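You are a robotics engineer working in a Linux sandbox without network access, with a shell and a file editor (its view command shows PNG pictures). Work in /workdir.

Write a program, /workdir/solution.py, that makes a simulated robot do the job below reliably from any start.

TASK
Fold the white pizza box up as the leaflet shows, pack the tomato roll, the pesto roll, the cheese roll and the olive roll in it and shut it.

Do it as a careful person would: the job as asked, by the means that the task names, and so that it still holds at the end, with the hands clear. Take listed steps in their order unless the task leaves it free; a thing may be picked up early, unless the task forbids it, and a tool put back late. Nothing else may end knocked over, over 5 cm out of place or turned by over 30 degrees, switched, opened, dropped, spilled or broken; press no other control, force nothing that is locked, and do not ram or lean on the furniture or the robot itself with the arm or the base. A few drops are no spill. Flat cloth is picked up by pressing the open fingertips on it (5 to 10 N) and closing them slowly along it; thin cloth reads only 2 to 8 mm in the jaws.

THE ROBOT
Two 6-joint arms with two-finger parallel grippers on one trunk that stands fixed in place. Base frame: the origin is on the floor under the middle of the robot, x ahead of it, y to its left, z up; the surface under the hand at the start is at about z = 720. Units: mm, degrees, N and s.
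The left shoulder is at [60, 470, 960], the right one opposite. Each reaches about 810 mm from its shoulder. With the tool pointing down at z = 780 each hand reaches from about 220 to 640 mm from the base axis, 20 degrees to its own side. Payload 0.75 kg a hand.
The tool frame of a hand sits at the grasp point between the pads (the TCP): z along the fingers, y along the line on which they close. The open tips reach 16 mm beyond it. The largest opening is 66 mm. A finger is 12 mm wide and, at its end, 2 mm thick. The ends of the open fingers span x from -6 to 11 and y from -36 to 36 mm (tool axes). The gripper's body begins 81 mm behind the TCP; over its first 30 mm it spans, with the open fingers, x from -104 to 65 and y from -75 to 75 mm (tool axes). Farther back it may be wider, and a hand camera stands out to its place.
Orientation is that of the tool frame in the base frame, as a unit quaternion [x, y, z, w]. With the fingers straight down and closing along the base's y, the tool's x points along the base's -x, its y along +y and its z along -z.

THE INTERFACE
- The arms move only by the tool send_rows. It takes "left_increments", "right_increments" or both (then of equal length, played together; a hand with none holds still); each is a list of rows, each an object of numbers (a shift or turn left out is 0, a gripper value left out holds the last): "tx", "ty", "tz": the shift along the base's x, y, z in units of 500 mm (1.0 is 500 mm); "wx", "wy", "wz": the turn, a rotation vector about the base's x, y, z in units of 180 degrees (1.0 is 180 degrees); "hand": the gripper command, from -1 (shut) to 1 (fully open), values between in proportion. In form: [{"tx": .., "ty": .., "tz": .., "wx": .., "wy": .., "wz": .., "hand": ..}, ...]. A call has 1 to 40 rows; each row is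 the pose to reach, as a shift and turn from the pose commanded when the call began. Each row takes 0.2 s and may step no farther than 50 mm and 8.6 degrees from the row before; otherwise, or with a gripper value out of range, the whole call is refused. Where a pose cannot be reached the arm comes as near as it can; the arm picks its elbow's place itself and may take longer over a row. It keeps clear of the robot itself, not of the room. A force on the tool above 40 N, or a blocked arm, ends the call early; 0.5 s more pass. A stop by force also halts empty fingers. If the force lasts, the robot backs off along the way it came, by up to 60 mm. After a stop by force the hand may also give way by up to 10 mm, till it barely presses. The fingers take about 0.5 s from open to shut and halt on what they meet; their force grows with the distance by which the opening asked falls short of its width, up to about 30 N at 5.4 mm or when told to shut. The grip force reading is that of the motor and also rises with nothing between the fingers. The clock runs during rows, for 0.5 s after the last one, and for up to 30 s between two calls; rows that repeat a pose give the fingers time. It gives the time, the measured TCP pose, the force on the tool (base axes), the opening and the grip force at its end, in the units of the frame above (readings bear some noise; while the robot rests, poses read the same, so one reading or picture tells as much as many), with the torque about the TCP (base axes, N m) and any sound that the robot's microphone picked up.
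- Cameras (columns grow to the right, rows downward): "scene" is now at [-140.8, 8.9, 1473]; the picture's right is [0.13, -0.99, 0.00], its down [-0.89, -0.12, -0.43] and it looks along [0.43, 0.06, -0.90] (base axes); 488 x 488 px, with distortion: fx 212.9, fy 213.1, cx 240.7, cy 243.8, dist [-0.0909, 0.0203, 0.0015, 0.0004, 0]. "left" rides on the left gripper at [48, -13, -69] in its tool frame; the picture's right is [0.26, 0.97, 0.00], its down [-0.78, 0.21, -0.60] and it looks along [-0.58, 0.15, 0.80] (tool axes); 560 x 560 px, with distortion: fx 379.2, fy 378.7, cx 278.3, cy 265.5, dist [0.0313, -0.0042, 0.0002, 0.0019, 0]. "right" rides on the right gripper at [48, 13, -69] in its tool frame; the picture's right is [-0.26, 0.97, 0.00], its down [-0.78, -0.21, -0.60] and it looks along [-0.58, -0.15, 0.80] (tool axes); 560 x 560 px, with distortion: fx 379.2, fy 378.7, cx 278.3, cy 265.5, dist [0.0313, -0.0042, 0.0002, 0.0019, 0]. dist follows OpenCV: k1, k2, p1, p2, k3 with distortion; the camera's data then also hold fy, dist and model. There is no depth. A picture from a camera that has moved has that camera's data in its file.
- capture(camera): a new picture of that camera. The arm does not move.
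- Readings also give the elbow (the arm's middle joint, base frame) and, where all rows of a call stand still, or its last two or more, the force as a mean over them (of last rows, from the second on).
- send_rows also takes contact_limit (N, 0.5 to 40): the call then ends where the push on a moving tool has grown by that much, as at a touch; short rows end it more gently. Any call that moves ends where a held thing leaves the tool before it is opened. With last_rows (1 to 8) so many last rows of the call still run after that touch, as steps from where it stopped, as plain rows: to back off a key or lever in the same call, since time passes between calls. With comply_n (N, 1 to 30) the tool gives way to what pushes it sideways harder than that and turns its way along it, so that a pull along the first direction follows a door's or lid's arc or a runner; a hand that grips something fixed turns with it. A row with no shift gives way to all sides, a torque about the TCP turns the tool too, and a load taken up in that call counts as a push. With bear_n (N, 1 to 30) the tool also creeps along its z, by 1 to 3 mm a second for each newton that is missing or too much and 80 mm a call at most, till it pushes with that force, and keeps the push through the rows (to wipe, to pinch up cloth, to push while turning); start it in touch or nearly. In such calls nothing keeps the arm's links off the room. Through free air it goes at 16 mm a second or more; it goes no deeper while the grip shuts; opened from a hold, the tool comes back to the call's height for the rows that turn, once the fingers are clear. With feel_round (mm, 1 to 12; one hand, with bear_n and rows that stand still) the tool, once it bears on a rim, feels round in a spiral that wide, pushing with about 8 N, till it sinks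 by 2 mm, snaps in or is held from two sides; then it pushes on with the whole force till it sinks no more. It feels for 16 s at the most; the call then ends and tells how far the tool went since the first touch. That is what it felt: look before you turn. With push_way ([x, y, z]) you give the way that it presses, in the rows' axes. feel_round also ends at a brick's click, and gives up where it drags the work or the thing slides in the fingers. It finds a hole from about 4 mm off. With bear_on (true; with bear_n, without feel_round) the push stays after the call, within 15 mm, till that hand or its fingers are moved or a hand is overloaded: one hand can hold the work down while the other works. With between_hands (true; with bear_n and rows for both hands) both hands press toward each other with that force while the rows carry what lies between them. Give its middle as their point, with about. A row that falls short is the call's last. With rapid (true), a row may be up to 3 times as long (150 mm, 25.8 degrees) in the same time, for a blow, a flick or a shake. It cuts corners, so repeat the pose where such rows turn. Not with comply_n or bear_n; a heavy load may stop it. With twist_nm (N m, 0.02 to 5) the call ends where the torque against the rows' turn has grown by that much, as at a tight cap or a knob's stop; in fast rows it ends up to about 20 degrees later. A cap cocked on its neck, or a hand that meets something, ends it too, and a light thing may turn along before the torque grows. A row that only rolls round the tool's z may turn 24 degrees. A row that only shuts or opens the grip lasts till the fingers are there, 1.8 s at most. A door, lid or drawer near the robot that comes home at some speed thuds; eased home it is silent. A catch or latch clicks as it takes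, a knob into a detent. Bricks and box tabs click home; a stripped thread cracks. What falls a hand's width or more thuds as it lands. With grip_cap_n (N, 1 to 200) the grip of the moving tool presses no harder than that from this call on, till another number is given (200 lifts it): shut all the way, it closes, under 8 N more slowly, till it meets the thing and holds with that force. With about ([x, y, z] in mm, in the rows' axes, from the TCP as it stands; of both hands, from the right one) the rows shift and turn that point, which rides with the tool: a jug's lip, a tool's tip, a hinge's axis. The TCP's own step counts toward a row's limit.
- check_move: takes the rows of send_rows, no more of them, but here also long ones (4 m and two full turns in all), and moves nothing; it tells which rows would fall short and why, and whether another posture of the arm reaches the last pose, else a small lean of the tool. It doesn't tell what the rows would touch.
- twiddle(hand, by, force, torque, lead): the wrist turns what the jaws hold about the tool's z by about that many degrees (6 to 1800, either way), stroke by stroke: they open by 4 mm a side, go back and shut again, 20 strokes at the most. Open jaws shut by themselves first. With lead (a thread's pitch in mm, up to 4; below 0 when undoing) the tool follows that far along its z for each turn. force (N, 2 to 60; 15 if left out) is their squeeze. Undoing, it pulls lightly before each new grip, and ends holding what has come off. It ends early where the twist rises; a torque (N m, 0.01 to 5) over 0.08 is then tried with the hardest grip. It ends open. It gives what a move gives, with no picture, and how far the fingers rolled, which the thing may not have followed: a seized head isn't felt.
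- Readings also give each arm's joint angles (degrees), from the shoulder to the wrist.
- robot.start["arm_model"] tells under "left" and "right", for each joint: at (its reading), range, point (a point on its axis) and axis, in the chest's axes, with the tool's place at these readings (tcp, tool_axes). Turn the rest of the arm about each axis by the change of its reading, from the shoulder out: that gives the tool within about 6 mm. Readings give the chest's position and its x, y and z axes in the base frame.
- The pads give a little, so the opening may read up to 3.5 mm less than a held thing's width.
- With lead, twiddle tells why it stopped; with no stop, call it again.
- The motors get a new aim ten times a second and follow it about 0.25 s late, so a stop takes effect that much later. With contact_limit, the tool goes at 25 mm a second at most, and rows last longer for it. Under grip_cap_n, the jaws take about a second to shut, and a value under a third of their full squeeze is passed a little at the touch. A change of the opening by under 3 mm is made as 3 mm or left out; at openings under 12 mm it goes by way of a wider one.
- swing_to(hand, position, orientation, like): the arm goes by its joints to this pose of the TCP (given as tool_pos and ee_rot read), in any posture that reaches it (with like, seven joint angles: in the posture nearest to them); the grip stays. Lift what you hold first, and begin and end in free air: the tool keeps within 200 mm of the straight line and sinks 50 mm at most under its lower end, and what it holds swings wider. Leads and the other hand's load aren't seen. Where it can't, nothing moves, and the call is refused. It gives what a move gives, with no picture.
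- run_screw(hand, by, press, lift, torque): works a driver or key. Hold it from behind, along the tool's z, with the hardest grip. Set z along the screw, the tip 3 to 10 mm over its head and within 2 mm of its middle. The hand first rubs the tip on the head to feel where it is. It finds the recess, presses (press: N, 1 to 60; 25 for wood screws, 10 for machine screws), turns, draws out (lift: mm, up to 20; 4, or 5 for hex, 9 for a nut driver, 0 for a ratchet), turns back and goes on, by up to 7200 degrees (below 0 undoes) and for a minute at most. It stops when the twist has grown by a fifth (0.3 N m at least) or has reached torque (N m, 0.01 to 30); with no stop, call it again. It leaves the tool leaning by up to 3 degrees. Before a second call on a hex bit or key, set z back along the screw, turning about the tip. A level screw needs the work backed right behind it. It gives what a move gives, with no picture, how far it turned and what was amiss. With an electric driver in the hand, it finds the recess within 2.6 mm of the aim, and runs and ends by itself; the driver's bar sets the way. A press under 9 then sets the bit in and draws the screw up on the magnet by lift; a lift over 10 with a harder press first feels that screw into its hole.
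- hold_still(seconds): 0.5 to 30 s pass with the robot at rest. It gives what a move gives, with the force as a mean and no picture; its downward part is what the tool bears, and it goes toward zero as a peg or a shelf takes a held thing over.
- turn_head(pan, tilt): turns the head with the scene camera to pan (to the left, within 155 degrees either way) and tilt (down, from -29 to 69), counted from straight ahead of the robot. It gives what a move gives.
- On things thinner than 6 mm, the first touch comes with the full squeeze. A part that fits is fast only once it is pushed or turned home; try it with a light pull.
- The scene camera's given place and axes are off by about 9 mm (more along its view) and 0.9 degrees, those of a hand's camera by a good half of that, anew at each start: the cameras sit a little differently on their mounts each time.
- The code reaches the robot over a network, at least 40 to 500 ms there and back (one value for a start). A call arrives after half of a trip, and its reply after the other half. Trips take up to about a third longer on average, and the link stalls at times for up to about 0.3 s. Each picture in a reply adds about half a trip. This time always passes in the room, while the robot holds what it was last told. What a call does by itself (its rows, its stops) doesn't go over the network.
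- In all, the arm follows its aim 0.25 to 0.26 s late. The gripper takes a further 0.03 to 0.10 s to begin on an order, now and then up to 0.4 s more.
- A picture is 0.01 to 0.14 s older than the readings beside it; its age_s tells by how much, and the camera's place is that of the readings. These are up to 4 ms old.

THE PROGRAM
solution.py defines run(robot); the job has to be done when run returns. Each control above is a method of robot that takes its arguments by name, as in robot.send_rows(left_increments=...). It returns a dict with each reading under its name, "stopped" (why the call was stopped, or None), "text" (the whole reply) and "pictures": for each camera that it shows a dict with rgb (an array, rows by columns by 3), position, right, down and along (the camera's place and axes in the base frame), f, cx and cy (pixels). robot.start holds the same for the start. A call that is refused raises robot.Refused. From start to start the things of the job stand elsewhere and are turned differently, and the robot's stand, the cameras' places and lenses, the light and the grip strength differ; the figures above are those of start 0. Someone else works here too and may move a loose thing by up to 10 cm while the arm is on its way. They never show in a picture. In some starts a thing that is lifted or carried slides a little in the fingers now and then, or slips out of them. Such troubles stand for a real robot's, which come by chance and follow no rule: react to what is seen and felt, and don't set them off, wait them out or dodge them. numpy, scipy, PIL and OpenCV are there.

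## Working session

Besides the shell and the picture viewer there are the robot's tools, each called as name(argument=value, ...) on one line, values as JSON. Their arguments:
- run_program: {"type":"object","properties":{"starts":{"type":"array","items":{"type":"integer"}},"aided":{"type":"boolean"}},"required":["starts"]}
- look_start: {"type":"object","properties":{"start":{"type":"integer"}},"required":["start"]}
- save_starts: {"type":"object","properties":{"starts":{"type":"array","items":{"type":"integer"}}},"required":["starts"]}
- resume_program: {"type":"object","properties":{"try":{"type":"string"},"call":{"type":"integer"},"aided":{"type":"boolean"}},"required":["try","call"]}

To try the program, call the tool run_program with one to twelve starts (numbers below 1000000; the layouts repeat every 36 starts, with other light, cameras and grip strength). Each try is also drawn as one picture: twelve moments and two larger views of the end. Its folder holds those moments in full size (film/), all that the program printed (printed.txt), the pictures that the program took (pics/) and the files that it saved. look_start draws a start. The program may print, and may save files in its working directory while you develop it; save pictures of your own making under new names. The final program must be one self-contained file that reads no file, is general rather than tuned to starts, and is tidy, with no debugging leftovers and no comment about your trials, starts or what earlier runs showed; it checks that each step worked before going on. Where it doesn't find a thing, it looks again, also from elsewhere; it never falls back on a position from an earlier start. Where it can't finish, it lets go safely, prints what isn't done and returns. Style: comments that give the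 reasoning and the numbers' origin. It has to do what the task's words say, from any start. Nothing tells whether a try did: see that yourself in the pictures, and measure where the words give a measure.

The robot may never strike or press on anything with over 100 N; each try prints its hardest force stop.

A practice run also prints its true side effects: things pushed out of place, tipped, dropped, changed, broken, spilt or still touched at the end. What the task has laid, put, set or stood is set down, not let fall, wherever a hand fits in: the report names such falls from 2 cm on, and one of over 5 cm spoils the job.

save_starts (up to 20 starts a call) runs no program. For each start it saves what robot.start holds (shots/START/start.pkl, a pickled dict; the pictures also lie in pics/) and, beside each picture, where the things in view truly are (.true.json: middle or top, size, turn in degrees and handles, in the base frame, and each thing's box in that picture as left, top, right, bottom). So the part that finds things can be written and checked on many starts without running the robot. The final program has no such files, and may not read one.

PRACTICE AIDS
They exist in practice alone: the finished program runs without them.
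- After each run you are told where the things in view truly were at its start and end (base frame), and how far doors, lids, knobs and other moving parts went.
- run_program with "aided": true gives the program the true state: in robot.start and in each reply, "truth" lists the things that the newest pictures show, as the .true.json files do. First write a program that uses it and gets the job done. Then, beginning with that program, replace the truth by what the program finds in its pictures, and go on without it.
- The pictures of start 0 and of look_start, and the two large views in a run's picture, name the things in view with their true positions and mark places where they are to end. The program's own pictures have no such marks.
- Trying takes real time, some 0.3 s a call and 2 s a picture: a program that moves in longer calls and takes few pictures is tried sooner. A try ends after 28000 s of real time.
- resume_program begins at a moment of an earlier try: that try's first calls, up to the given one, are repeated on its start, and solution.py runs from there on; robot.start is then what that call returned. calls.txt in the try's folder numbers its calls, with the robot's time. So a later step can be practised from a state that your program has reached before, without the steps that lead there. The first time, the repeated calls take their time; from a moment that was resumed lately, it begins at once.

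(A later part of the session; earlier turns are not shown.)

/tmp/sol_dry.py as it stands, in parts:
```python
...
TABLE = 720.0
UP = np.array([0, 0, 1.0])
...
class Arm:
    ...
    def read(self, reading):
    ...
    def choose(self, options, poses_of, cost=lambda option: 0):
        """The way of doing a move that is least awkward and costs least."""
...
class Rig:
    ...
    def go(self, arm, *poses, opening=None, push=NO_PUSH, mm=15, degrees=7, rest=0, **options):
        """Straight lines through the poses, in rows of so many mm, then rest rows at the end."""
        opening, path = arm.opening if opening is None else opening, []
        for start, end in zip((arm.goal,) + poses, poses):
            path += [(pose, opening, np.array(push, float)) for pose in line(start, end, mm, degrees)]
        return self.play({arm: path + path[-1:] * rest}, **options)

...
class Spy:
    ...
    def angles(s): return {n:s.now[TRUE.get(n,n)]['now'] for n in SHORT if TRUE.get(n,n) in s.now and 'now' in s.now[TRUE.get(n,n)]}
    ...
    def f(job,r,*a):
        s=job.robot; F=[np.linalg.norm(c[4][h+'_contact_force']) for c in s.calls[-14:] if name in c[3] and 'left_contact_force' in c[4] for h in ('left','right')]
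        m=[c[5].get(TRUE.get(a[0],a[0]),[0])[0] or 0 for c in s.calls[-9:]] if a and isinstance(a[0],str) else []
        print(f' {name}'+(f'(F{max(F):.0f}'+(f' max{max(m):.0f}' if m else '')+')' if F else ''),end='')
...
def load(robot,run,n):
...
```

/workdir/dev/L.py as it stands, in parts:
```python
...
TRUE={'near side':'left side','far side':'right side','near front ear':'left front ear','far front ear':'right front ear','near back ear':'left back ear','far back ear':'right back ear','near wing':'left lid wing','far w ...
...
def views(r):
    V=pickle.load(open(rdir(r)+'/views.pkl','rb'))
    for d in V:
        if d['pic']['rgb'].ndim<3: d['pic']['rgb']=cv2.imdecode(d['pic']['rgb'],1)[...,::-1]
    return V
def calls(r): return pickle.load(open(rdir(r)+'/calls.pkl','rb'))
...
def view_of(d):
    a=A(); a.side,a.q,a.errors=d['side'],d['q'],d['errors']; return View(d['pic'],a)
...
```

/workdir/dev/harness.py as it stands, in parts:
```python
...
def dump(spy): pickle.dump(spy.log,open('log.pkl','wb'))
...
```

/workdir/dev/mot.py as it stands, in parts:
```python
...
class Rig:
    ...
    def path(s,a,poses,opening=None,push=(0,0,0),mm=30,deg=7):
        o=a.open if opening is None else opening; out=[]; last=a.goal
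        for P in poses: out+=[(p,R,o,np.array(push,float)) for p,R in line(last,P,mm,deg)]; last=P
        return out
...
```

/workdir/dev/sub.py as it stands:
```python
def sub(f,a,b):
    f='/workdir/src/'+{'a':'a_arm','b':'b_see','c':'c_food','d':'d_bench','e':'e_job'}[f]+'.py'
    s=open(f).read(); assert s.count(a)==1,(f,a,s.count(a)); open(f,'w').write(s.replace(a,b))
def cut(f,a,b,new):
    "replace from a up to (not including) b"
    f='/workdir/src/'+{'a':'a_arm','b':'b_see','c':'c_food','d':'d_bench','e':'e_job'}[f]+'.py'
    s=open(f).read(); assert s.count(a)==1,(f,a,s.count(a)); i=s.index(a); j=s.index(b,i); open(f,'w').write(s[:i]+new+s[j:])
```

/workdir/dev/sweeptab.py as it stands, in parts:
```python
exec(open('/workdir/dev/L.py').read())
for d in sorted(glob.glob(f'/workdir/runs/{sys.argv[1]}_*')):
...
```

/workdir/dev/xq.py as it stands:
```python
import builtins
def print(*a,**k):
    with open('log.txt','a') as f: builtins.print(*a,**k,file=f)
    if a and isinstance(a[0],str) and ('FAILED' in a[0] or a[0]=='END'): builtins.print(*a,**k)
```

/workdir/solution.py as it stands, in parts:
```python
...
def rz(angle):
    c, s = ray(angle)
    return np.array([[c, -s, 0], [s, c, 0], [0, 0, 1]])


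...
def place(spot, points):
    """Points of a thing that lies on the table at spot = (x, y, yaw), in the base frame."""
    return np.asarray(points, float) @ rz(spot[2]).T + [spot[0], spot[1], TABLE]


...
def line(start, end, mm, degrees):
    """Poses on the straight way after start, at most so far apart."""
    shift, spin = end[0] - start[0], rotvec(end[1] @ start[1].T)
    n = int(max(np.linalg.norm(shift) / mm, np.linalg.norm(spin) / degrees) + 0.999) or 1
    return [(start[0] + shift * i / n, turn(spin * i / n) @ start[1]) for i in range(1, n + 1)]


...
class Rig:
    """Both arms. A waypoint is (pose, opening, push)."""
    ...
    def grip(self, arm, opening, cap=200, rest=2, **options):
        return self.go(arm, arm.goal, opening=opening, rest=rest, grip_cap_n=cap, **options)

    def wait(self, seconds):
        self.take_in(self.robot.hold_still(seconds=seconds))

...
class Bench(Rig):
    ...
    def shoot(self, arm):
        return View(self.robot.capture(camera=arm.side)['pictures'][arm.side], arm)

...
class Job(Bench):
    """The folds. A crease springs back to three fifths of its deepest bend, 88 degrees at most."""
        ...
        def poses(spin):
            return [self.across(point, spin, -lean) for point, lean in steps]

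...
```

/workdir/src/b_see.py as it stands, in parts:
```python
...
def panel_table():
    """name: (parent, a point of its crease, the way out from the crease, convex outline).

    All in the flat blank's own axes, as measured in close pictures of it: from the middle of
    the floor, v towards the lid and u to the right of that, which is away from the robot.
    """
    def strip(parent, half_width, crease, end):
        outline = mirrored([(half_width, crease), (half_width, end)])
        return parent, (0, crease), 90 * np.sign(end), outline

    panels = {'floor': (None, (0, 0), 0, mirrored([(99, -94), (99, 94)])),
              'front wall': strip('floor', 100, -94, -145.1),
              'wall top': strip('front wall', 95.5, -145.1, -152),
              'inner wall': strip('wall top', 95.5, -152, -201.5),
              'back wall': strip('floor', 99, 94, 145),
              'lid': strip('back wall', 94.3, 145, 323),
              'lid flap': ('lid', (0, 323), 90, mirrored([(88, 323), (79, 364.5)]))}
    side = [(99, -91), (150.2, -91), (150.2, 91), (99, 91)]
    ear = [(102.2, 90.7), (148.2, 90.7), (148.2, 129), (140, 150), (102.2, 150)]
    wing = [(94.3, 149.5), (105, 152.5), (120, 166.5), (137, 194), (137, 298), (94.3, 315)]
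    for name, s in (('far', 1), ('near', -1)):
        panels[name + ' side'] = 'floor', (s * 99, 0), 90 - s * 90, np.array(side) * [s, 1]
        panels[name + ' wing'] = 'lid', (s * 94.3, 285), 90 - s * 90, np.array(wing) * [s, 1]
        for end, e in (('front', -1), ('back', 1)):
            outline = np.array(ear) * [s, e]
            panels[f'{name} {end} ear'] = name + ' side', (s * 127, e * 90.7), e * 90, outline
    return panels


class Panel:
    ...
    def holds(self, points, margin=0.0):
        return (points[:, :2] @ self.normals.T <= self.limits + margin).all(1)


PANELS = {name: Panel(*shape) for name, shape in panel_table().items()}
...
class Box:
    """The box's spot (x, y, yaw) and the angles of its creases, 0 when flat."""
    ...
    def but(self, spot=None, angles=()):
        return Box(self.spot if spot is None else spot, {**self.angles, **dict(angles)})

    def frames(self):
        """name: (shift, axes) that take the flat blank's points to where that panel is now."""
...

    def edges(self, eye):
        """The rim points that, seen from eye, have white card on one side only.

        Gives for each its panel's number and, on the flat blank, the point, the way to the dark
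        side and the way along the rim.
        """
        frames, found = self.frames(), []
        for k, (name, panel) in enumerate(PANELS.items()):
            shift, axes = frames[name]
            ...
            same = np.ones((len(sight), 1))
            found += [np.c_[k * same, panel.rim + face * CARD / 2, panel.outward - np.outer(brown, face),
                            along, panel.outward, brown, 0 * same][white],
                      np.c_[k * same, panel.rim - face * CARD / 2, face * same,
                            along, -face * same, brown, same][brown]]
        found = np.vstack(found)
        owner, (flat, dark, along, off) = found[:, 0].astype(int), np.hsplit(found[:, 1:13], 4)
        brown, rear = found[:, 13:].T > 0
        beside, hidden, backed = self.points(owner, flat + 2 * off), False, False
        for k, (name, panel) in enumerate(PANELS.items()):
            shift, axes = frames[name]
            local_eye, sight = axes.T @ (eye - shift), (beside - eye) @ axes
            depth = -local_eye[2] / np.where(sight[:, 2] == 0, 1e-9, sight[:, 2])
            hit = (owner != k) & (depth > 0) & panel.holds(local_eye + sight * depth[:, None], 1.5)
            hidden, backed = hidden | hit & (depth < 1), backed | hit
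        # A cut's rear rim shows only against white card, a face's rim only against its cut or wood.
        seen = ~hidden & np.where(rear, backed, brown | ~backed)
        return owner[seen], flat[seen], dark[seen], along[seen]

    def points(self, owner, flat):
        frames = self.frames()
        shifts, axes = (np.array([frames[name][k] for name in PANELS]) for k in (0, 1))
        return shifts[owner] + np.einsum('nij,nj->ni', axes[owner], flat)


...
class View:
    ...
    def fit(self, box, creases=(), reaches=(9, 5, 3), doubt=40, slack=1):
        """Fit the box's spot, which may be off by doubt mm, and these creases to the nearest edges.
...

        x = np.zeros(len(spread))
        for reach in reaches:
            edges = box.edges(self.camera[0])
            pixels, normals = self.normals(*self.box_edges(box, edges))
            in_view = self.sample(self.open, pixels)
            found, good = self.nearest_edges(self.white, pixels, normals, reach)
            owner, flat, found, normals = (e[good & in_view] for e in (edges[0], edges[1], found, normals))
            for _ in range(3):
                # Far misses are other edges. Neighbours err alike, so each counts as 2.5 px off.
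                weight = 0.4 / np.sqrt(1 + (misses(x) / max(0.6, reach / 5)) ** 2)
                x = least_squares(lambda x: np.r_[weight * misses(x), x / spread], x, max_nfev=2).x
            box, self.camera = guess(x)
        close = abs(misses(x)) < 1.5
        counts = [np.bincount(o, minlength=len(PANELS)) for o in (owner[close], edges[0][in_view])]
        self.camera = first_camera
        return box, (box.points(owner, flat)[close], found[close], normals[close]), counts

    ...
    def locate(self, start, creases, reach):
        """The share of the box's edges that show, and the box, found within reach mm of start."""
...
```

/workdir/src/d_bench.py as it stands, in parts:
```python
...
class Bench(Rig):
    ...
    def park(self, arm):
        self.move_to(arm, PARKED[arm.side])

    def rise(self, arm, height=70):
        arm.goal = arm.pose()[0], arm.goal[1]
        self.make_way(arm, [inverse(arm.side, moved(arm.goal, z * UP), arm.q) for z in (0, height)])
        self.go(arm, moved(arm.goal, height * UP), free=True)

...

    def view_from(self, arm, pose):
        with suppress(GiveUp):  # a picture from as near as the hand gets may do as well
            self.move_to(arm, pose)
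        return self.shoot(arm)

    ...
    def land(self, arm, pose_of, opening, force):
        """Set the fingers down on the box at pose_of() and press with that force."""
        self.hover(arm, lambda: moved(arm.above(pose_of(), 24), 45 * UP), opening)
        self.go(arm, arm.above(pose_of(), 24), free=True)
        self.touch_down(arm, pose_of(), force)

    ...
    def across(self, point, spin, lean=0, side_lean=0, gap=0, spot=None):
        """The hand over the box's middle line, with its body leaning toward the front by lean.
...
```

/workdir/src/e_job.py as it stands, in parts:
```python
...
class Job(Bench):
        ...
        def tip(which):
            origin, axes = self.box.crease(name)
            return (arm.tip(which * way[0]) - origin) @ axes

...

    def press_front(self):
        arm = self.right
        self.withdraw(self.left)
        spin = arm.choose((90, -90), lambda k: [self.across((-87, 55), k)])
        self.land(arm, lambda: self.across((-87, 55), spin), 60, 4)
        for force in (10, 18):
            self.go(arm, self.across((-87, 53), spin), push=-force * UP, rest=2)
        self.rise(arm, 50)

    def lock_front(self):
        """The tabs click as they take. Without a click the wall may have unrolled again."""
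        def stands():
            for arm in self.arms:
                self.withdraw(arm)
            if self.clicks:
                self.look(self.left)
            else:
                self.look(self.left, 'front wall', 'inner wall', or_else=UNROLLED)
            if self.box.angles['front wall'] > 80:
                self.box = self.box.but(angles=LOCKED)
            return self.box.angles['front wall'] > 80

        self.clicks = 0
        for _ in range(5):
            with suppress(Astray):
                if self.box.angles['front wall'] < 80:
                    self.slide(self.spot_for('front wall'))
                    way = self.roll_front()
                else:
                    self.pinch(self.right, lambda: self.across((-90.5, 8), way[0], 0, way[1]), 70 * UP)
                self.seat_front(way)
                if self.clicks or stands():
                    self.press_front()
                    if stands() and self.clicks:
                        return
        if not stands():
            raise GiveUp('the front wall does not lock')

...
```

View /workdir/v/a.png

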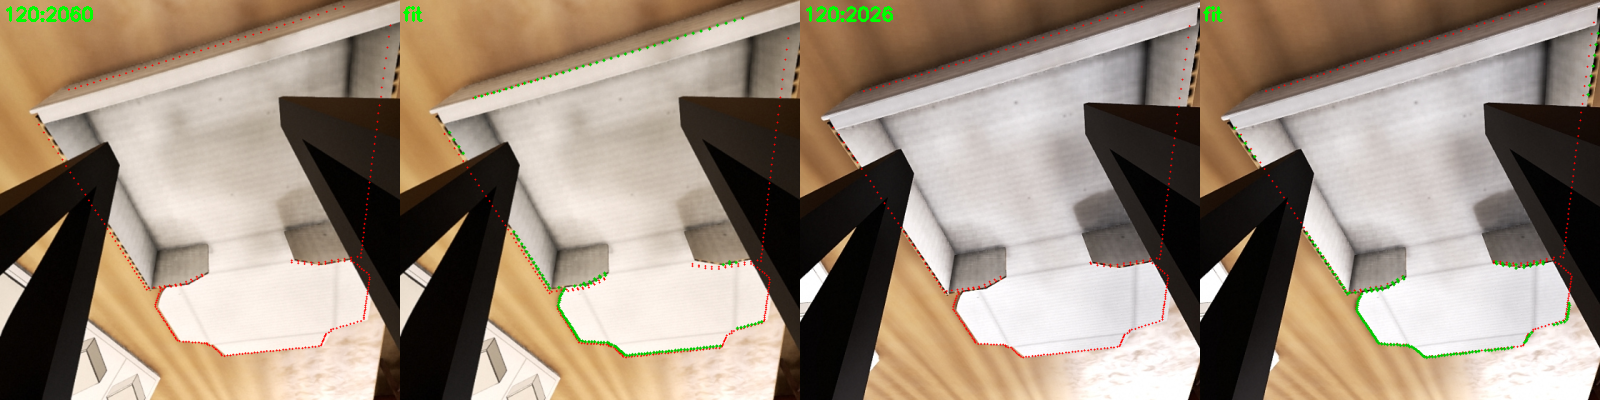

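```bash
cd /workdir; python3 - <<'E'
exec(open('/workdir/dev/sub.py').read())
cut('e',"    def press_front(self):","    def lock_front(self):",'''    def press_front(self):
        """Press the wall's top down level; tells if the fingers have stayed on it, 53 mm up."""
        arm = self.right
        self.park(self.left)
        spin = arm.choose((90, -90), lambda k: [self.across((-88, 55), k)])
        self.land(arm, lambda: self.across((-88, 55), spin), 60, 4)
        for force in (10, 18):
            if arm.tip()[2] > TABLE + 45:
                self.go(arm, self.across((-88, 53), spin), push=-force * UP, rest=2)
        height = arm.tip()[2] - TABLE
        self.rise(arm, 103 - height)
        return height > 45

''')
sub('e',"""                if self.clicks or stands():
                    self.press_front()
                    if stands() and self.clicks:
                        return
""","""                for _ in range(3):
                    if not stands() or self.press_front():
                        break
                if stands() and self.clicks:
                    return
""")
E
cat > dev/ab_edges.py <<'E'
exec(open('/workdir/dev/L.py').read())
import inspect,textwrap,collections
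src=open('/workdir/src/b_see.py').read(); i=src.index('    def edges(self, eye)'); j=src.index('    def points(self')
s=textwrap.dedent(src[i:j])
a=s.index("    beside, hidden, backed"); b=s.index("    # A cut's rear")
s=s[:a]+'''    def cover(points):
        hidden=backed=False
        for k, (name, panel) in enumerate(PANELS.items()):
            shift, axes = frames[name]
            local_eye, sight = axes.T @ (eye - shift), (points - eye) @ axes
            depth = -local_eye[2] / np.where(sight[:, 2] == 0, 1e-9, sight[:, 2])
            hit = (owner != k) & (depth > 0) & panel.holds(local_eye + sight * depth[:, None], 1.5)
            hidden, backed = hidden | hit & (depth < 1), backed | hit
        return hidden,backed
    hidden,backed=cover(self.points(owner, flat + 2 * off)); hidden=hidden|(cover(self.points(owner, flat - 2 * off))[0]&~brown)
'''+s[b:]
exec(s); NEW,OLD=edges,Box.edges
out=[]
for r in sys.argv[2:]:
    for d in views(r):
        T=d['truth'].get('')
        kind='hover' if 'hover'==d['why'][-1] else 'look' if d['why'][-2:]==['look','view_from'] else None
        if not T or not kind or not any(d['angles'].values()): continue
        v=view_of(d); b=Box(d['spot'],d['angles']); row=[]
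        if kind=='look': b=b.but(angles={n:d['truth'][TRUE.get(n,n)]['now'] for n in PANELS if 'now' in d['truth'].get(TRUE.get(n,n),{}) and abs(d['truth'][TRUE.get(n,n)]['now']-b.angles[n])>3 and n not in('wall top','inner wall')})
        for Box.edges in (OLD,NEW):
            if kind=='hover': bb,_,(f,s)=v.fit(b,(),(14,7,4),4); sh=f.sum()/max(1,s.sum())
            else: sh,bb=v.locate(b,(),20)
            row.append([*(bb.spot-[*T['centre'][:2],T['yaw']]),sh])
        out.append((r,d['n'],kind,d['side'],d['why'],row))
pickle.dump(out,open(sys.argv[1],'wb'))
E
(timeout 560 python3 dev/ab_edges.py /tmp/ab1.pkl 117:146 117:150 117:157 117:160 &  timeout 560 python3 dev/ab_edges.py /tmp/ab2.pkl 117:162 117:163 117:165 117:166; wait)
cat > /tmp/b.py <<'E'
import pickle,numpy as np
np.set_printoptions(precision=2,suppress=True,linewidth=200)
O=pickle.load(open('/tmp/ab1.pkl','rb'))+pickle.load(open('/tmp/ab2.pkl','rb'))
M={r:np.median([o[5][0][:3] for o in O if o[0]==r and o[2]=='look'],0) for r in {o[0] for o in O}}
for kind in('look','hover'):
    S=[o for o in O if o[2]==kind]; E=np.array([np.array(o[5])-[*M[o[0]],0] for o in S])
    for k in(0,1):
        d=np.hypot(E[:,k,0],E[:,k,1]); print(kind,k,len(d),'pos',np.percentile(d,[50,90,99,100]),'yaw',np.percentile(abs(E[:,k,2]),[50,99]),'share',np.percentile(E[:,k,3],[1,5,25,50]))
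    D=np.hypot(*(E[:,0,:2]-E[:,1,:2]).T)
    for i in np.argsort(-D)[:6]: print('  ',S[i][:2],S[i][3],S[i][4][:3],E[i,0],E[i,1])
E
python3 /tmp/b.py
```

```text
look 0 294 pos [1.62 3.73 5.37 8.23] yaw [0.25 0.98] share [0.67 0.74 0.84 0.91]
look 1 294 pos [1.61 3.62 4.6  5.38] yaw [0.26 1.01] share [0.67 0.75 0.86 0.92]
   ('117:165', 579) left ['slide', 'g', 'look'] [ 1.14  6.   -0.75  0.84] [-5.28  1.03 -2.26  0.8 ]
   ('117:162', 579) left ['slide', 'g', 'look'] [ 0.78 -0.54  0.    0.83] [-4.24  0.07  0.2   0.72]
   ('117:163', 306) left ['fold', 'g', 'look'] [ 4.37 -0.62  0.69  0.81] [-0.34 -0.4   0.32  0.95]
   ('117:160', 601) left ['slide', 'g', 'look'] [ 7.26  3.86 -0.39  0.81] [ 2.9   2.33 -0.2   0.73]
   ('117:162', 377) right ['hover', 'g', 'look'] [2.31 1.13 0.36 0.94] [ 0.5  -2.08  0.4   0.99]
   ('117:166', 616) left ['slide', 'g', 'look'] [-0.76  0.66 -0.31  0.83] [ 2.65 -0.38 -0.68  0.81]
hover 0 255 pos [2.26 4.39 6.31 9.01] yaw [0.27 1.09] share [0.42 0.58 0.72 0.82]
hover 1 255 pos [2.26 4.31 5.99 9.01] yaw [0.26 1.09] share [0.4  0.59 0.76 0.83]
   ('117:166', 166) left ['g', 'carry_by_side', 'pinch'] [ 4.42  1.07 -1.17  0.4 ] [ 0.45  0.76 -0.12  0.31]
   ('117:162', 527) right ['g', 'close_lid', 'land'] [-3.84 -2.68  0.52  0.97] [-3.83  0.25  0.53  0.94]
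   ('117:163', 278) right ['stroke', 'hold', 'land'] [ 0.7   0.25 -0.08  0.52] [ 0.04 -2.07  0.07  0.74]
   ('117:157', 203) left ['g', 'carry_by_side', 'pinch'] [ 5.41  2.89 -0.12  0.67] [ 3.1   2.97 -0.07  0.81]
   ('117:165', 527) right ['g', 'close_lid', 'land'] [0.28 1.53 0.27 0.98] [0.29 0.12 0.36 0.92]
   ('117:166', 124) left ['g', 'carry_by_side', 'pinch'] [ 1.27  3.11 -0.18  0.8 ] [-0.02  2.64 -0.09  0.79]
```

```bash
cd /workdir; cat > dev/stat <<'E'
for d in runs/$1_*; do echo -n "${d: -4}: "; sed 's#/nan##g' $d/log.txt | tr -d '\n' | grep -o -E "(FS[0-9-]+ FFE[0-9-]+|\] (FS|NS|IW|LF)[0-9-]+;|\] [NF][FB]E[0-9-]+|survey_box|roll_front\(|close_lid|lift_lid|WG[0-9]+|move_roll\(|\] L[0-9]+ BW[0-9]+)" | tr -d '];(' | tr '\n' ' ' | sed 's/  */ /g; s/[NF][FB]E\(8[5-9]\|9.\)/e/g; s/move_roll/m/g; s/^survey_box//; s/roll_front/R/g; s/lift_lid/ll/g; s/close_lid/C/g'; echo; done
E
sh -c 'bash dev/stat 120'; sed -n '/== pack/,$p' runs/120_start2020/log.txt | cut -c1-500
```

```text
2017:  FS9 FS18 FS88 FFE-15 NS12 e e e e IW7 IW9 IW16 R LF13 ll WG87 WG89 LF79 m m m m C L92 BW89 
2018:  FS9 FS18 FS88 FFE-15 NS9 NS19 e e e e IW6 IW12 R LF13 ll WG86 WG90 LF79 m m m m C L93 BW88 
2020:  FS6 FS17 FS91 FFE-22 NS12 e e e e IW7 IW9 IW15 R LF13 ll WG87 WG87 LF79 m m m m C L90 BW95 
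2021:  FS13 FS89 FFE-12 NS12 e e e e IW6 IW14 R LF13 ll WG87 WG90 LF78 m m m m C L96 BW89 
2023:  FS3 FS15 FS91 FFE-24 NS1 NS14 e e e e IW5 IW13 R LF10 ll WG87 WG91 LF76 m m m m C L95 BW87 
2025:  FS5 FS16 FS88 FFE-13 NS12 e e e e IW6 IW14 R LF13 ll WG87 WG90 LF79 m m m m C L93 BW90 
2026:  FS10 FS88 FFE-15 NS11 e e e e IW7 IW14 R LF12 ll WG87 WG89 LF78 m m m m C L94 BW88 
2027:  FS11 FS85 FFE-4 NS-14 NS17 e e e e IW6 IW13 R LF14 ll WG86 WG91 LF79 m m m m C L96 BW87 
2029:  FS11 FS93 FFE-31 NS11 e e e e IW7 IW16 R LF14 ll WG86 WG91 LF79 m m m m C L94 BW87 
2030:  FS5 FS18 FS88 FFE-13 NS10 e e e e IW7 IW15 R LF14 ll WG87 WG90 LF79 m m m m m C L93 BW88 
2032:  FS10 FS18 FS87 FFE-15 NS10 NS18 e e e e IW0 IW9 IW15 R LF3 LF15 ll WG87 WG91 LF79 m m m m C L93 BW89 
2060:  FS10 FS90 FFE-19 NS10 NS15 e e e e IW8 IW16 R LF13 ll WG86 WG90 LF79 m m m m C L93 BW88 
== pack ck564 t1099 
 566lookl [419  17   0] BW33/nan L-3/nan LF78/nan; close_lid(F20) 609lookl [424  21   0] L90/nan BW95/nan LF90/nan;
== shut ck609 t1194 
 drag_box(F21) 620lookl [412 181  -9]; drag_box(F21) 631lookl [424 189 -10]; 638board [ 404. -284.  -22.] ; drag_board(F31) 652board [451. -84. 156.] ;
== put_board_back ck652 t1265 
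END 
```

```bash
cd /workdir; cat > /tmp/a.py <<'E'
exec(open('/workdir/dev/L.py').read())
N=0
for d in sorted(glob.glob('/workdir/runs/*_*')):
    if not os.path.exists(d+'/calls.pkl'): continue
    try: C=pickle.load(open(d+'/calls.pkl','rb'))
    except Exception: continue
    N+=any('move_roll' in c[3] for c in C)
    for i,c in enumerate(C):
        if 'move_roll' in c[3] and c[4].get('stopped'):
            print(d[-13:],c[0],c[4]['stopped'][:50],*[np.round(C[k][4]['right_tool_pos']) for k in (i-2,i-1,i)],round(c[4]['clock']-C[i-1][4]['clock'],1))
print(N)
E
python3 /tmp/a.py
```

```text
/078_start127 690 stopped in row 7 (right hand): the held thing left [ 454. -213.  756.] [ 451. -213.  811.] [418. -63. 811.] 2.5
s/105_start88 555 stopped in row 5 (right hand): the held thing left [ 322. -306.  756.] [ 323. -306.  756.] [ 322. -306.  756.] 3.1
s/105_start88 564 stopped in row 5 (right hand): the held thing left [ 319. -305.  756.] [ 319. -306.  756.] [ 319. -305.  756.] 3.4
s/105_start88 569 stopped in row 5 (right hand): the held thing left [ 318. -306.  756.] [ 318. -307.  756.] [ 317. -307.  756.] 3.7
s/105_start88 574 stopped in row 5 (right hand): the held thing left [ 318. -305.  755.] [ 318. -305.  756.] [ 318. -305.  755.] 3.6
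s/105_start88 579 stopped in row 5 (right hand): the held thing left [ 320. -305.  756.] [ 319. -306.  756.] [ 319. -307.  756.] 3.8
s/105_start88 584 stopped in row 5 (right hand): the held thing left [ 318. -306.  756.] [ 319. -305.  757.] [ 318. -305.  756.] 3.3
s/105_start88 589 stopped in row 5 (right hand): the held thing left [ 319. -306.  756.] [ 319. -306.  756.] [ 318. -306.  756.] 3.5
s/105_start88 594 stopped in row 5 (right hand): the held thing left [ 318. -306.  754.] [ 319. -305.  754.] [ 318. -306.  754.] 3.2
s/105_start88 599 stopped in row 5 (right hand): the held thing left [ 317. -306.  755.] [ 316. -307.  754.] [ 316. -307.  754.] 3.4
s/105_start88 604 stopped in row 5 (right hand): the held thing left [ 319. -306.  756.] [ 320. -306.  756.] [ 318. -307.  756.] 3.0
s/105_start88 609 stopped in row 5 (right hand): the held thing left [ 319. -304.  756.] [ 319. -304.  757.] [ 319. -304.  756.] 3.2
s/105_start88 614 stopped in row 5 (right hand): the held thing left [ 320. -306.  756.] [ 320. -306.  756.] [ 319. -307.  756.] 3.8
s/105_start88 619 stopped in row 5 (right hand): the held thing left [ 318. -304.  756.] [ 318. -304.  756.] [ 319. -302.  757.] 3.8
s/105_start88 624 stopped in row 5 (right hand): the held thing left [ 319. -308.  756.] [ 319. -308.  755.] [ 319. -306.  756.] 3.5
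s/105_start88 629 stopped in row 5 (right hand): the held thing left [ 318. -304.  756.] [ 318. -303.  757.] [ 318. -303.  757.] 3.7
s/105_start88 634 stopped in row 5 (right hand): the held thing left [ 321. -306.  756.] [ 322. -305.  757.] [ 322. -306.  757.] 3.9
s/105_start88 635 stopped in row 1 (right hand): the held thing left [ 322. -305.  757.] [ 322. -306.  757.] [ 319. -306.  756.] 1.3
s/105_start88 640 stopped in row 5 (right hand): the held thing left [ 319. -305.  756.] [ 319. -305.  756.] [ 319. -305.  757.] 3.2
s/105_start88 645 stopped in row 5 (right hand): the held thing left [ 319. -306.  756.] [ 319. -306.  756.] [ 319. -307.  756.] 3.5
s/105_start88 650 stopped in row 5 (right hand): the held thing left [ 318. -304.  756.] [ 318. -305.  756.] [ 318. -305.  756.] 3.8
s/105_start88 655 stopped in row 5 (right hand): the held thing left [ 321. -305.  757.] [ 321. -306.  756.] [ 321. -306.  756.] 4.1
s/105_start88 660 stopped in row 5 (right hand): the held thing left [ 318. -305.  756.] [ 316. -306.  756.] [ 316. -306.  756.] 3.8
s/105_start88 665 stopped in row 5 (right hand): the held thing left [ 320. -307.  756.] [ 320. -307.  756.] [ 319. -308.  756.] 3.9
119_start2016 497 stopped in row 11 (right hand): the held thing lef [ 467. -287.  755.] [ 467. -288.  809.] [462. -98. 809.] 3.5
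119_start2028 509 stopped in row 7 (right hand): the held thing left [ 369. -325.  753.] [ 369. -323.  810.] [ 401. -191.  808.] 3.2
119_start2031 478 stopped in row 4 (right hand): the held thing left [ 356. -307.  754.] [ 356. -307.  754.] [ 355. -309.  808.] 2.6
120_start2030 505 stopped in row 4 (right hand): the held thing left [ 415. -260.  756.] [ 417. -260.  756.] [ 418. -259.  802.] 2.7
67
```

```bash
cd /workdir; cat dev/xq.py > dev/xf.py; cat >> dev/xf.py <<'E'
_go=Rig.go; F=dict(lid=0,calls=0,drops=0,seed=None,press=0)
def go(self,arm,*poses,**kw):
    who=sys._getframe(1).f_code.co_name
    if F['seed'] is None: F['seed']=np.random.default_rng(int(abs(self.robot.start['left_tool_pos'][0])*10)); F['var']=int(F['seed'].integers(4))
    if who=='move_roll' and kw.get('mm')==20:
        F['drops']+=1
        if F['drops'] in (1,4):
            v=F['seed'].uniform(-122,-60); vs=[((p-place(self.box.spot,[0,0,0]))@rz(self.box.spot[2]))[1] for p in (arm.goal[0],poses[0][0])]
            way=line(arm.goal,poses[0],2,7); _go(self,arm,way[int(len(way)*min(.999,(v-vs[0])/(vs[1]-vs[0])))],**kw)
            self.grip(arm,62,3.5); self.wait(2); self.grip(arm,0,3.5,rest=6); self.shoot(arm)
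            print(f'\nDROP {self.robot.n} v={v:.0f}',[(k[:3],t['centre'],t.get('tilt')) for k,t in self.robot.now.items() if k.endswith('roll')]); return self.robot.last
    if who=='close_lid':
        if arm is self.left: F['lid']+=1; F['calls']=0
        else:
            F['calls']+=1
            if F['lid']==1 and F['calls']=={0:1,1:3,2:4}.get(F['var']): print('\nABORT',F['var'],self.robot.n); raise Astray
            if F['lid']==1 and F['var']==3 and F['calls']==3: print('\nUNGUIDED',self.robot.n); return self.robot.last
    return _go(self,arm,*poses,**kw)
Rig.go=go
_play=Rig.play
def play(self,paths,**kw):
    if sys._getframe(1).f_code.co_name=='lower' and F['lid']==1 and F['var']==3: paths={self.left:paths[self.left]}
    return _play(self,paths,**kw)
Rig.play=play
_pack=Job.pack
def pack(self):
    try: _pack(self)
    except GiveUp as e: print('FAILED pack',e)
Job.pack=pack
E
X=xf dev/mk; SOL=/workdir/solution.py python3 dev/dry2.py 17 2>&1 | tail -5; cat /tmp/dry/log.txt | tail -12 | cut -c1-300
```

```text
END 
 close_lid(F1)
== shut ck468 t973 

CHOOSE slide/drag_box left 157 420 15
 drag_box
CHOOSE drag_board/reach right 163 619 31

CHOOSE drag_board/reach right 194 449 8
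 drag_board(F1)
== put_board_back ck490 t1018 
END 
DRY OK 492 calls 1022 s
```

```bash
cd /workdir; grep -a -E "DROP|ABORT|UNGUIDED" /tmp/dry/log.txt | cut -c1-100
```

```text
DROP 379 v=-118 []
DROP 424 v=-97 []
UNGUIDED 445
```

run_program(starts=[233,235,236,238,239,241,243,244,245,247,250,251], aided=true)

```text
start 233: the program ran to its end; ended at 1671 s after 760 calls; force stops 1, the hardest at 47 N; side effects: roll tomato was dropped, not set down; picture: runs/121_start233/film.png
truly, at the start (base frame, mm): white pizza box middle [451.0, 351.0, 721.0], turned 2.0 degrees; tomato roll middle [529.0, -122.0, 742.0], turned -45.0 degrees; white pizza box inside top [451.0, 352.0, 723.0], turned 2.0 degrees; pesto roll middle [465.0, -58.0, 742.0], turned 35.0 degrees; cheese roll middle [461.0, -190.0, 742.0], turned 115.0 degrees; olive roll middle [397.0, -127.0, 742.0], turned -165.0 degrees; white pizza box front wall middle [456.0, 231.0, 721.0], turned to -0.0 degrees (shut 90.0, open 0.0); white pizza box wall top middle [457.0, 202.0, 721.0], turned to -0.0 degrees (shut 90.0, open 0.0); white pizza box inner wall middle [459.0, 174.0, 721.0], turned to -0.0 degrees (shut 90.0, open 0.0); white pizza box left front ear middle [332.0, 225.0, 721.0], turned to -0.0 degrees (shut 90.0, open 0.0); white pizza box left side middle [326.0, 345.0, 721.0], turned to 0.0 degrees (shut 90.0, open 0.0); white pizza box right front ear middle [580.0, 236.0, 721.0], turned to -0.0 degrees (shut 90.0, open 0.0); white pizza box right side middle [576.0, 356.0, 721.0], turned to 0.0 degrees (shut 90.0, open 0.0); serving board middle [463.0, -124.0, 726.0], turned -45.0 degrees; white pizza box back wall middle [446.0, 470.0, 721.0],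 turned to -0.0 degrees (shut 90.0, open 0.0); white pizza box left back ear middle [321.0, 464.0, 721.0], turned to 0.0 degrees (shut 90.0, open 0.0)
truly, at the end (base frame, mm): white pizza box middle [418.0, 155.0, 721.0], turned -1.0 degrees; tomato roll middle [576.0, -43.0, 730.0], turned -107.0 degrees; white pizza box back wall middle [421.0, 250.0, 747.0], turned to 87.6 degrees (shut 90.0, open 0.0); white pizza box lid middle [418.0, 162.0, 769.0], turned to 94.5 degrees (shut 90.0, open 0.0); white pizza box left lid wing middle [323.0, 162.0, 749.0], turned to 88.0 degrees (shut 90.0, open 0.0); white pizza box left side middle [319.0, 158.0, 747.0], turned to 89.6 degrees (shut 90.0, open 0.0); white pizza box right lid wing middle [514.0, 157.0, 749.0], turned to 88.0 degrees (shut 90.0, open 0.0)
truly, parts that move: white pizza box front wall turns from 90 (shut) to 0 (open) degrees: -0 at the start, -3.5 to 90.8 on the way, 89.4 at the end; white pizza box wall top turns from 90 (shut) to 0 (open) degrees: -0 at the start, -0.4 to 97.8 on the way, 88.4 at the end; white pizza box inner wall turns from 90 (shut) to 0 (open) degrees: -0 at the start, -0 to 109.5 on the way, 90.8 at the end; white pizza box left front ear turns from 90 (shut) to 0 (open) degrees: -0 at the start, -17.8 to 154 on the way, 89.6 at the end; white pizza box left side turns from 90 (shut) to 0 (open) degrees: 0 at the start, 0 to 143.9 on the way, 89.6 at the end; white pizza box right front ear turns from 90 (shut) to 0 (open) degrees: -0 at the start, -26.8 to 151.1 on the way, 89.6 at the end; white pizza box right side turns from 90 (shut) to 0 (open) degrees: 0 at the start, 0 to 147.2 on the way, 89.7 at the end; white pizza box back wall turns from 90 (shut) to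 0 (open) degrees: -0 at the start, -0.6 to 90.5 on the way, 87.6 at the end
FAILED pack only 3 of the rolls are in the box
END [418.0, 155.0] y-1 BW88 L94 FWG88 FBE90 NS90 NWG88 NBE90

start 235: the program ran to its end; ended at 1380 s after 705 calls; force stops 2, the hardest at 41 N; side effects: roll cheese was dropped, not set down; cheese roll was let fall 6 cm into its place; picture: runs/121_start235/film.png
truly, at the start (base frame, mm): white pizza box middle [538.0, 346.0, 721.0], turned 5.0 degrees; tomato roll middle [553.0, -86.0, 742.0], turned -78.0 degrees; white pizza box inside top [538.0, 347.0, 723.0], turned 5.0 degrees; pesto roll middle [535.0, 2.0, 742.0], turned 2.0 degrees; cheese roll middle [459.0, -105.0, 742.0], turned 82.0 degrees; olive roll middle [441.0, -17.0, 742.0], turned 162.0 degrees; white pizza box left front ear middle [424.0, 216.0, 721.0], turned to -0.0 degrees (shut 90.0, open 0.0); white pizza box left side middle [414.0, 336.0, 721.0], turned to 0.0 degrees (shut 90.0, open 0.0); white pizza box front wall middle [548.0, 226.0, 721.0], turned to -0.0 degrees (shut 90.0, open 0.0); white pizza box left back ear middle [405.0, 454.0, 721.0], turned to 0.0 degrees (shut 90.0, open 0.0); white pizza box wall top middle [551.0, 198.0, 721.0], turned to -0.0 degrees (shut 90.0, open 0.0); white pizza box inner wall middle [553.0, 169.0, 721.0], turned to -0.0 degrees (shut 90.0, open 0.0); white pizza box back wall middle [529.0, 465.0, 721.0], turned to -0.0 degrees (shut 90.0, open 0.0)
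truly, at the end (base frame, mm): white pizza box middle [428.0, 194.0, 721.0], turned -6.0 degrees; white pizza box back wall middle [437.0, 289.0, 747.0], turned to 87.6 degrees (shut 90.0, open 0.0); white pizza box lid middle [428.0, 201.0, 769.0], turned to 94.5 degrees (shut 90.0, open 0.0); white pizza box left lid wing middle [333.0, 208.0, 749.0], turned to 88.0 degrees (shut 90.0, open 0.0); white pizza box left side middle [329.0, 204.0, 747.0], turned to 89.6 degrees (shut 90.0, open 0.0); white pizza box right lid wing middle [523.0, 189.0, 749.0], turned to 88.0 degrees (shut 90.0, open 0.0); white pizza box right side middle [526.0, 185.0, 747.0], turned to 89.7 degrees (shut 90.0, open 0.0); white pizza box wall top middle [419.0, 104.0, 773.0], turned to 85.8 degrees (shut 90.0, open 0.0); white pizza box left front ear middle [350.0, 110.0, 747.0], turned to 89.6 degrees (shut 90.0, open 0.0)
truly, parts that move: white pizza box left front ear turns from 90 (shut) to 0 (open) degrees: -0 at the start, -15.3 to 154.3 on the way, 89.6 at the end; white pizza box left side turns from 90 (shut) to 0 (open) degrees: 0 at the start, 0 to 143.2 on the way, 89.6 at the end; white pizza box front wall turns from 90 (shut) to 0 (open) degrees: -0 at the start, -1.4 to 90.6 on the way, 89.5 at the end; white pizza box left back ear turns from 90 (shut) to 0 (open) degrees: 0 at the start, -16.1 to 155.3 on the way, 89.5 at the end; white pizza box wall top turns from 90 (shut) to 0 (open) degrees: -0 at the start, -0.1 to 97.8 on the way, 85.8 at the end; white pizza box inner wall turns from 90 (shut) to 0 (open) degrees: -0 at the start, -0.1 to 109.4 on the way, 93.4 at the end; white pizza box back wall turns from 90 (shut) to 0 (open) degrees: -0 at the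 start, -0.3 to 90.5 on the way, 87.6 at the end; white pizza box left lid wing turns from 90 (shut) to 0 (open) degrees: 0 at the start, 0 to 152 on the way, 88 at the end
END [428.0, 194.0] y-6 WT86 BW88 L94 FS90 FWG88 FBE90 NS90 NWG88 NFE90 NBE90

start 236: the program ran to its end; ended at 1658 s after 711 calls; force stops 3, the hardest at 48 N; side effects: roll tomato was dropped, not set down; tomato roll was let fall 5 cm into its place; picture: runs/121_start236/film.png
truly, at the start (base frame, mm): white pizza box middle [503.0, 340.0, 721.0], turned 16.0 degrees; tomato roll middle [401.0, -73.0, 742.0], turned 148.0 degrees; white pizza box inside top [502.0, 342.0, 723.0], turned 16.0 degrees; pesto roll middle [477.0, -121.0, 742.0], turned -132.0 degrees; cheese roll middle [452.0, 9.0, 742.0], turned -52.0 degrees; olive roll middle [528.0, -39.0, 742.0], turned 28.0 degrees; white pizza box left side middle [383.0, 305.0, 721.0], turned to 0.0 degrees (shut 90.0, open 0.0); white pizza box left back ear middle [350.0, 420.0, 721.0], turned to 0.0 degrees (shut 90.0, open 0.0); white pizza box back wall middle [469.0, 455.0, 721.0], turned to -0.0 degrees (shut 90.0, open 0.0); white pizza box left front ear middle [417.0, 190.0, 721.0], turned to -0.0 degrees (shut 90.0, open 0.0); white pizza box left lid wing middle [326.0, 536.0, 721.0], turned to 0.0 degrees (shut 90.0, open 0.0); white pizza box front wall middle [536.0, 225.0, 721.0], turned to -0.0 degrees (shut 90.0, open 0.0); white pizza box lid middle [437.0, 565.0, 721.0], turned to 0.0 degrees (shut 90.0, open 0.0); white pizza box right side middle [623.0, 375.0, 721.0], turned to 0.0 degrees (shut 90.0, open 0.0); white pizza box right back ear middle [589.0, 490.0, 721.0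], turned to 0.0 degrees (shut 90.0, open 0.0); white pizza box wall top middle [544.0, 198.0, 721.0], turned to -0.0 degrees (shut 90.0, open 0.0)
truly, at the end (base frame, mm): white pizza box middle [425.0, 216.0, 721.0], turned -1.0 degrees; white pizza box back wall middle [427.0, 311.0, 747.0], turned to 87.6 degrees (shut 90.0, open 0.0); white pizza box lid middle [425.0, 223.0, 769.0], turned to 94.5 degrees (shut 90.0, open 0.0); white pizza box left lid wing middle [330.0, 222.0, 749.0], turned to 88.0 degrees (shut 90.0, open 0.0); white pizza box left side middle [326.0, 218.0, 747.0], turned to 89.7 degrees (shut 90.0, open 0.0); white pizza box right lid wing middle [521.0, 219.0, 749.0], turned to 88.2 degrees (shut 90.0, open 0.0); white pizza box right side middle [524.0, 214.0, 747.0], turned to 89.9 degrees (shut 90.0, open 0.0); white pizza box wall top middle [424.0, 125.0, 773.0], turned to 88.5 degrees (shut 90.0, open 0.0); white pizza box left front ear middle [354.0, 126.0, 747.0], turned to 89.6 degrees (shut 90.0, open 0.0); white pizza box lid flap middle [424.0, 133.0, 745.0], turned to 85.3 degrees (shut 90.0, open 0.0)
truly, parts that move: white pizza box left side turns from 90 (shut) to 0 (open) degrees: 0 at the start, 0 to 141.7 on the way, 89.7 at the end; white pizza box left back ear turns from 90 (shut) to 0 (open) degrees: 0 at the start, -12.1 to 158.2 on the way, 89.5 at the end; white pizza box back wall turns from 90 (shut) to 0 (open) degrees: -0 at the start, -0.9 to 90.6 on the way, 87.6 at the end; white pizza box left front ear turns from 90 (shut) to 0 (open) degrees: -0 at the start, -11.9 to 153.7 on the way, 89.6 at the end; white pizza box left lid wing turns from 90 (shut) to 0 (open) degrees: 0 at the start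, -0.4 to 151.8 on the way, 88 at the end; white pizza box front wall turns from 90 (shut) to 0 (open) degrees: -0 at the start, -3.5 to 90.5 on the way, 89.4 at the end; white pizza box lid turns from 90 (shut) to 0 (open) degrees: 0 at the start, -5.8 to 94.6 on the way, 94.5 at the end; white pizza box right side turns from 90 (shut) to 0 (open) degrees: 0 at the start, 0 to 151.4 on the way, 89.9 at the end
FAILED pack only 3 of the rolls are in the box
END [425.0, 216.0] y-1 WT88 BW88 L94 FS90 FWG88 FBE90 NS90 NWG88 NFE90 NBE90

start 238: the program ran to its end; ended at 1492 s after 715 calls; force stops 3, the hardest at 48 N; side effects: roll tomato broken; roll tomato was dropped, not set down; tomato roll was let fall 6 cm into its place; picture: runs/121_start238/film.png
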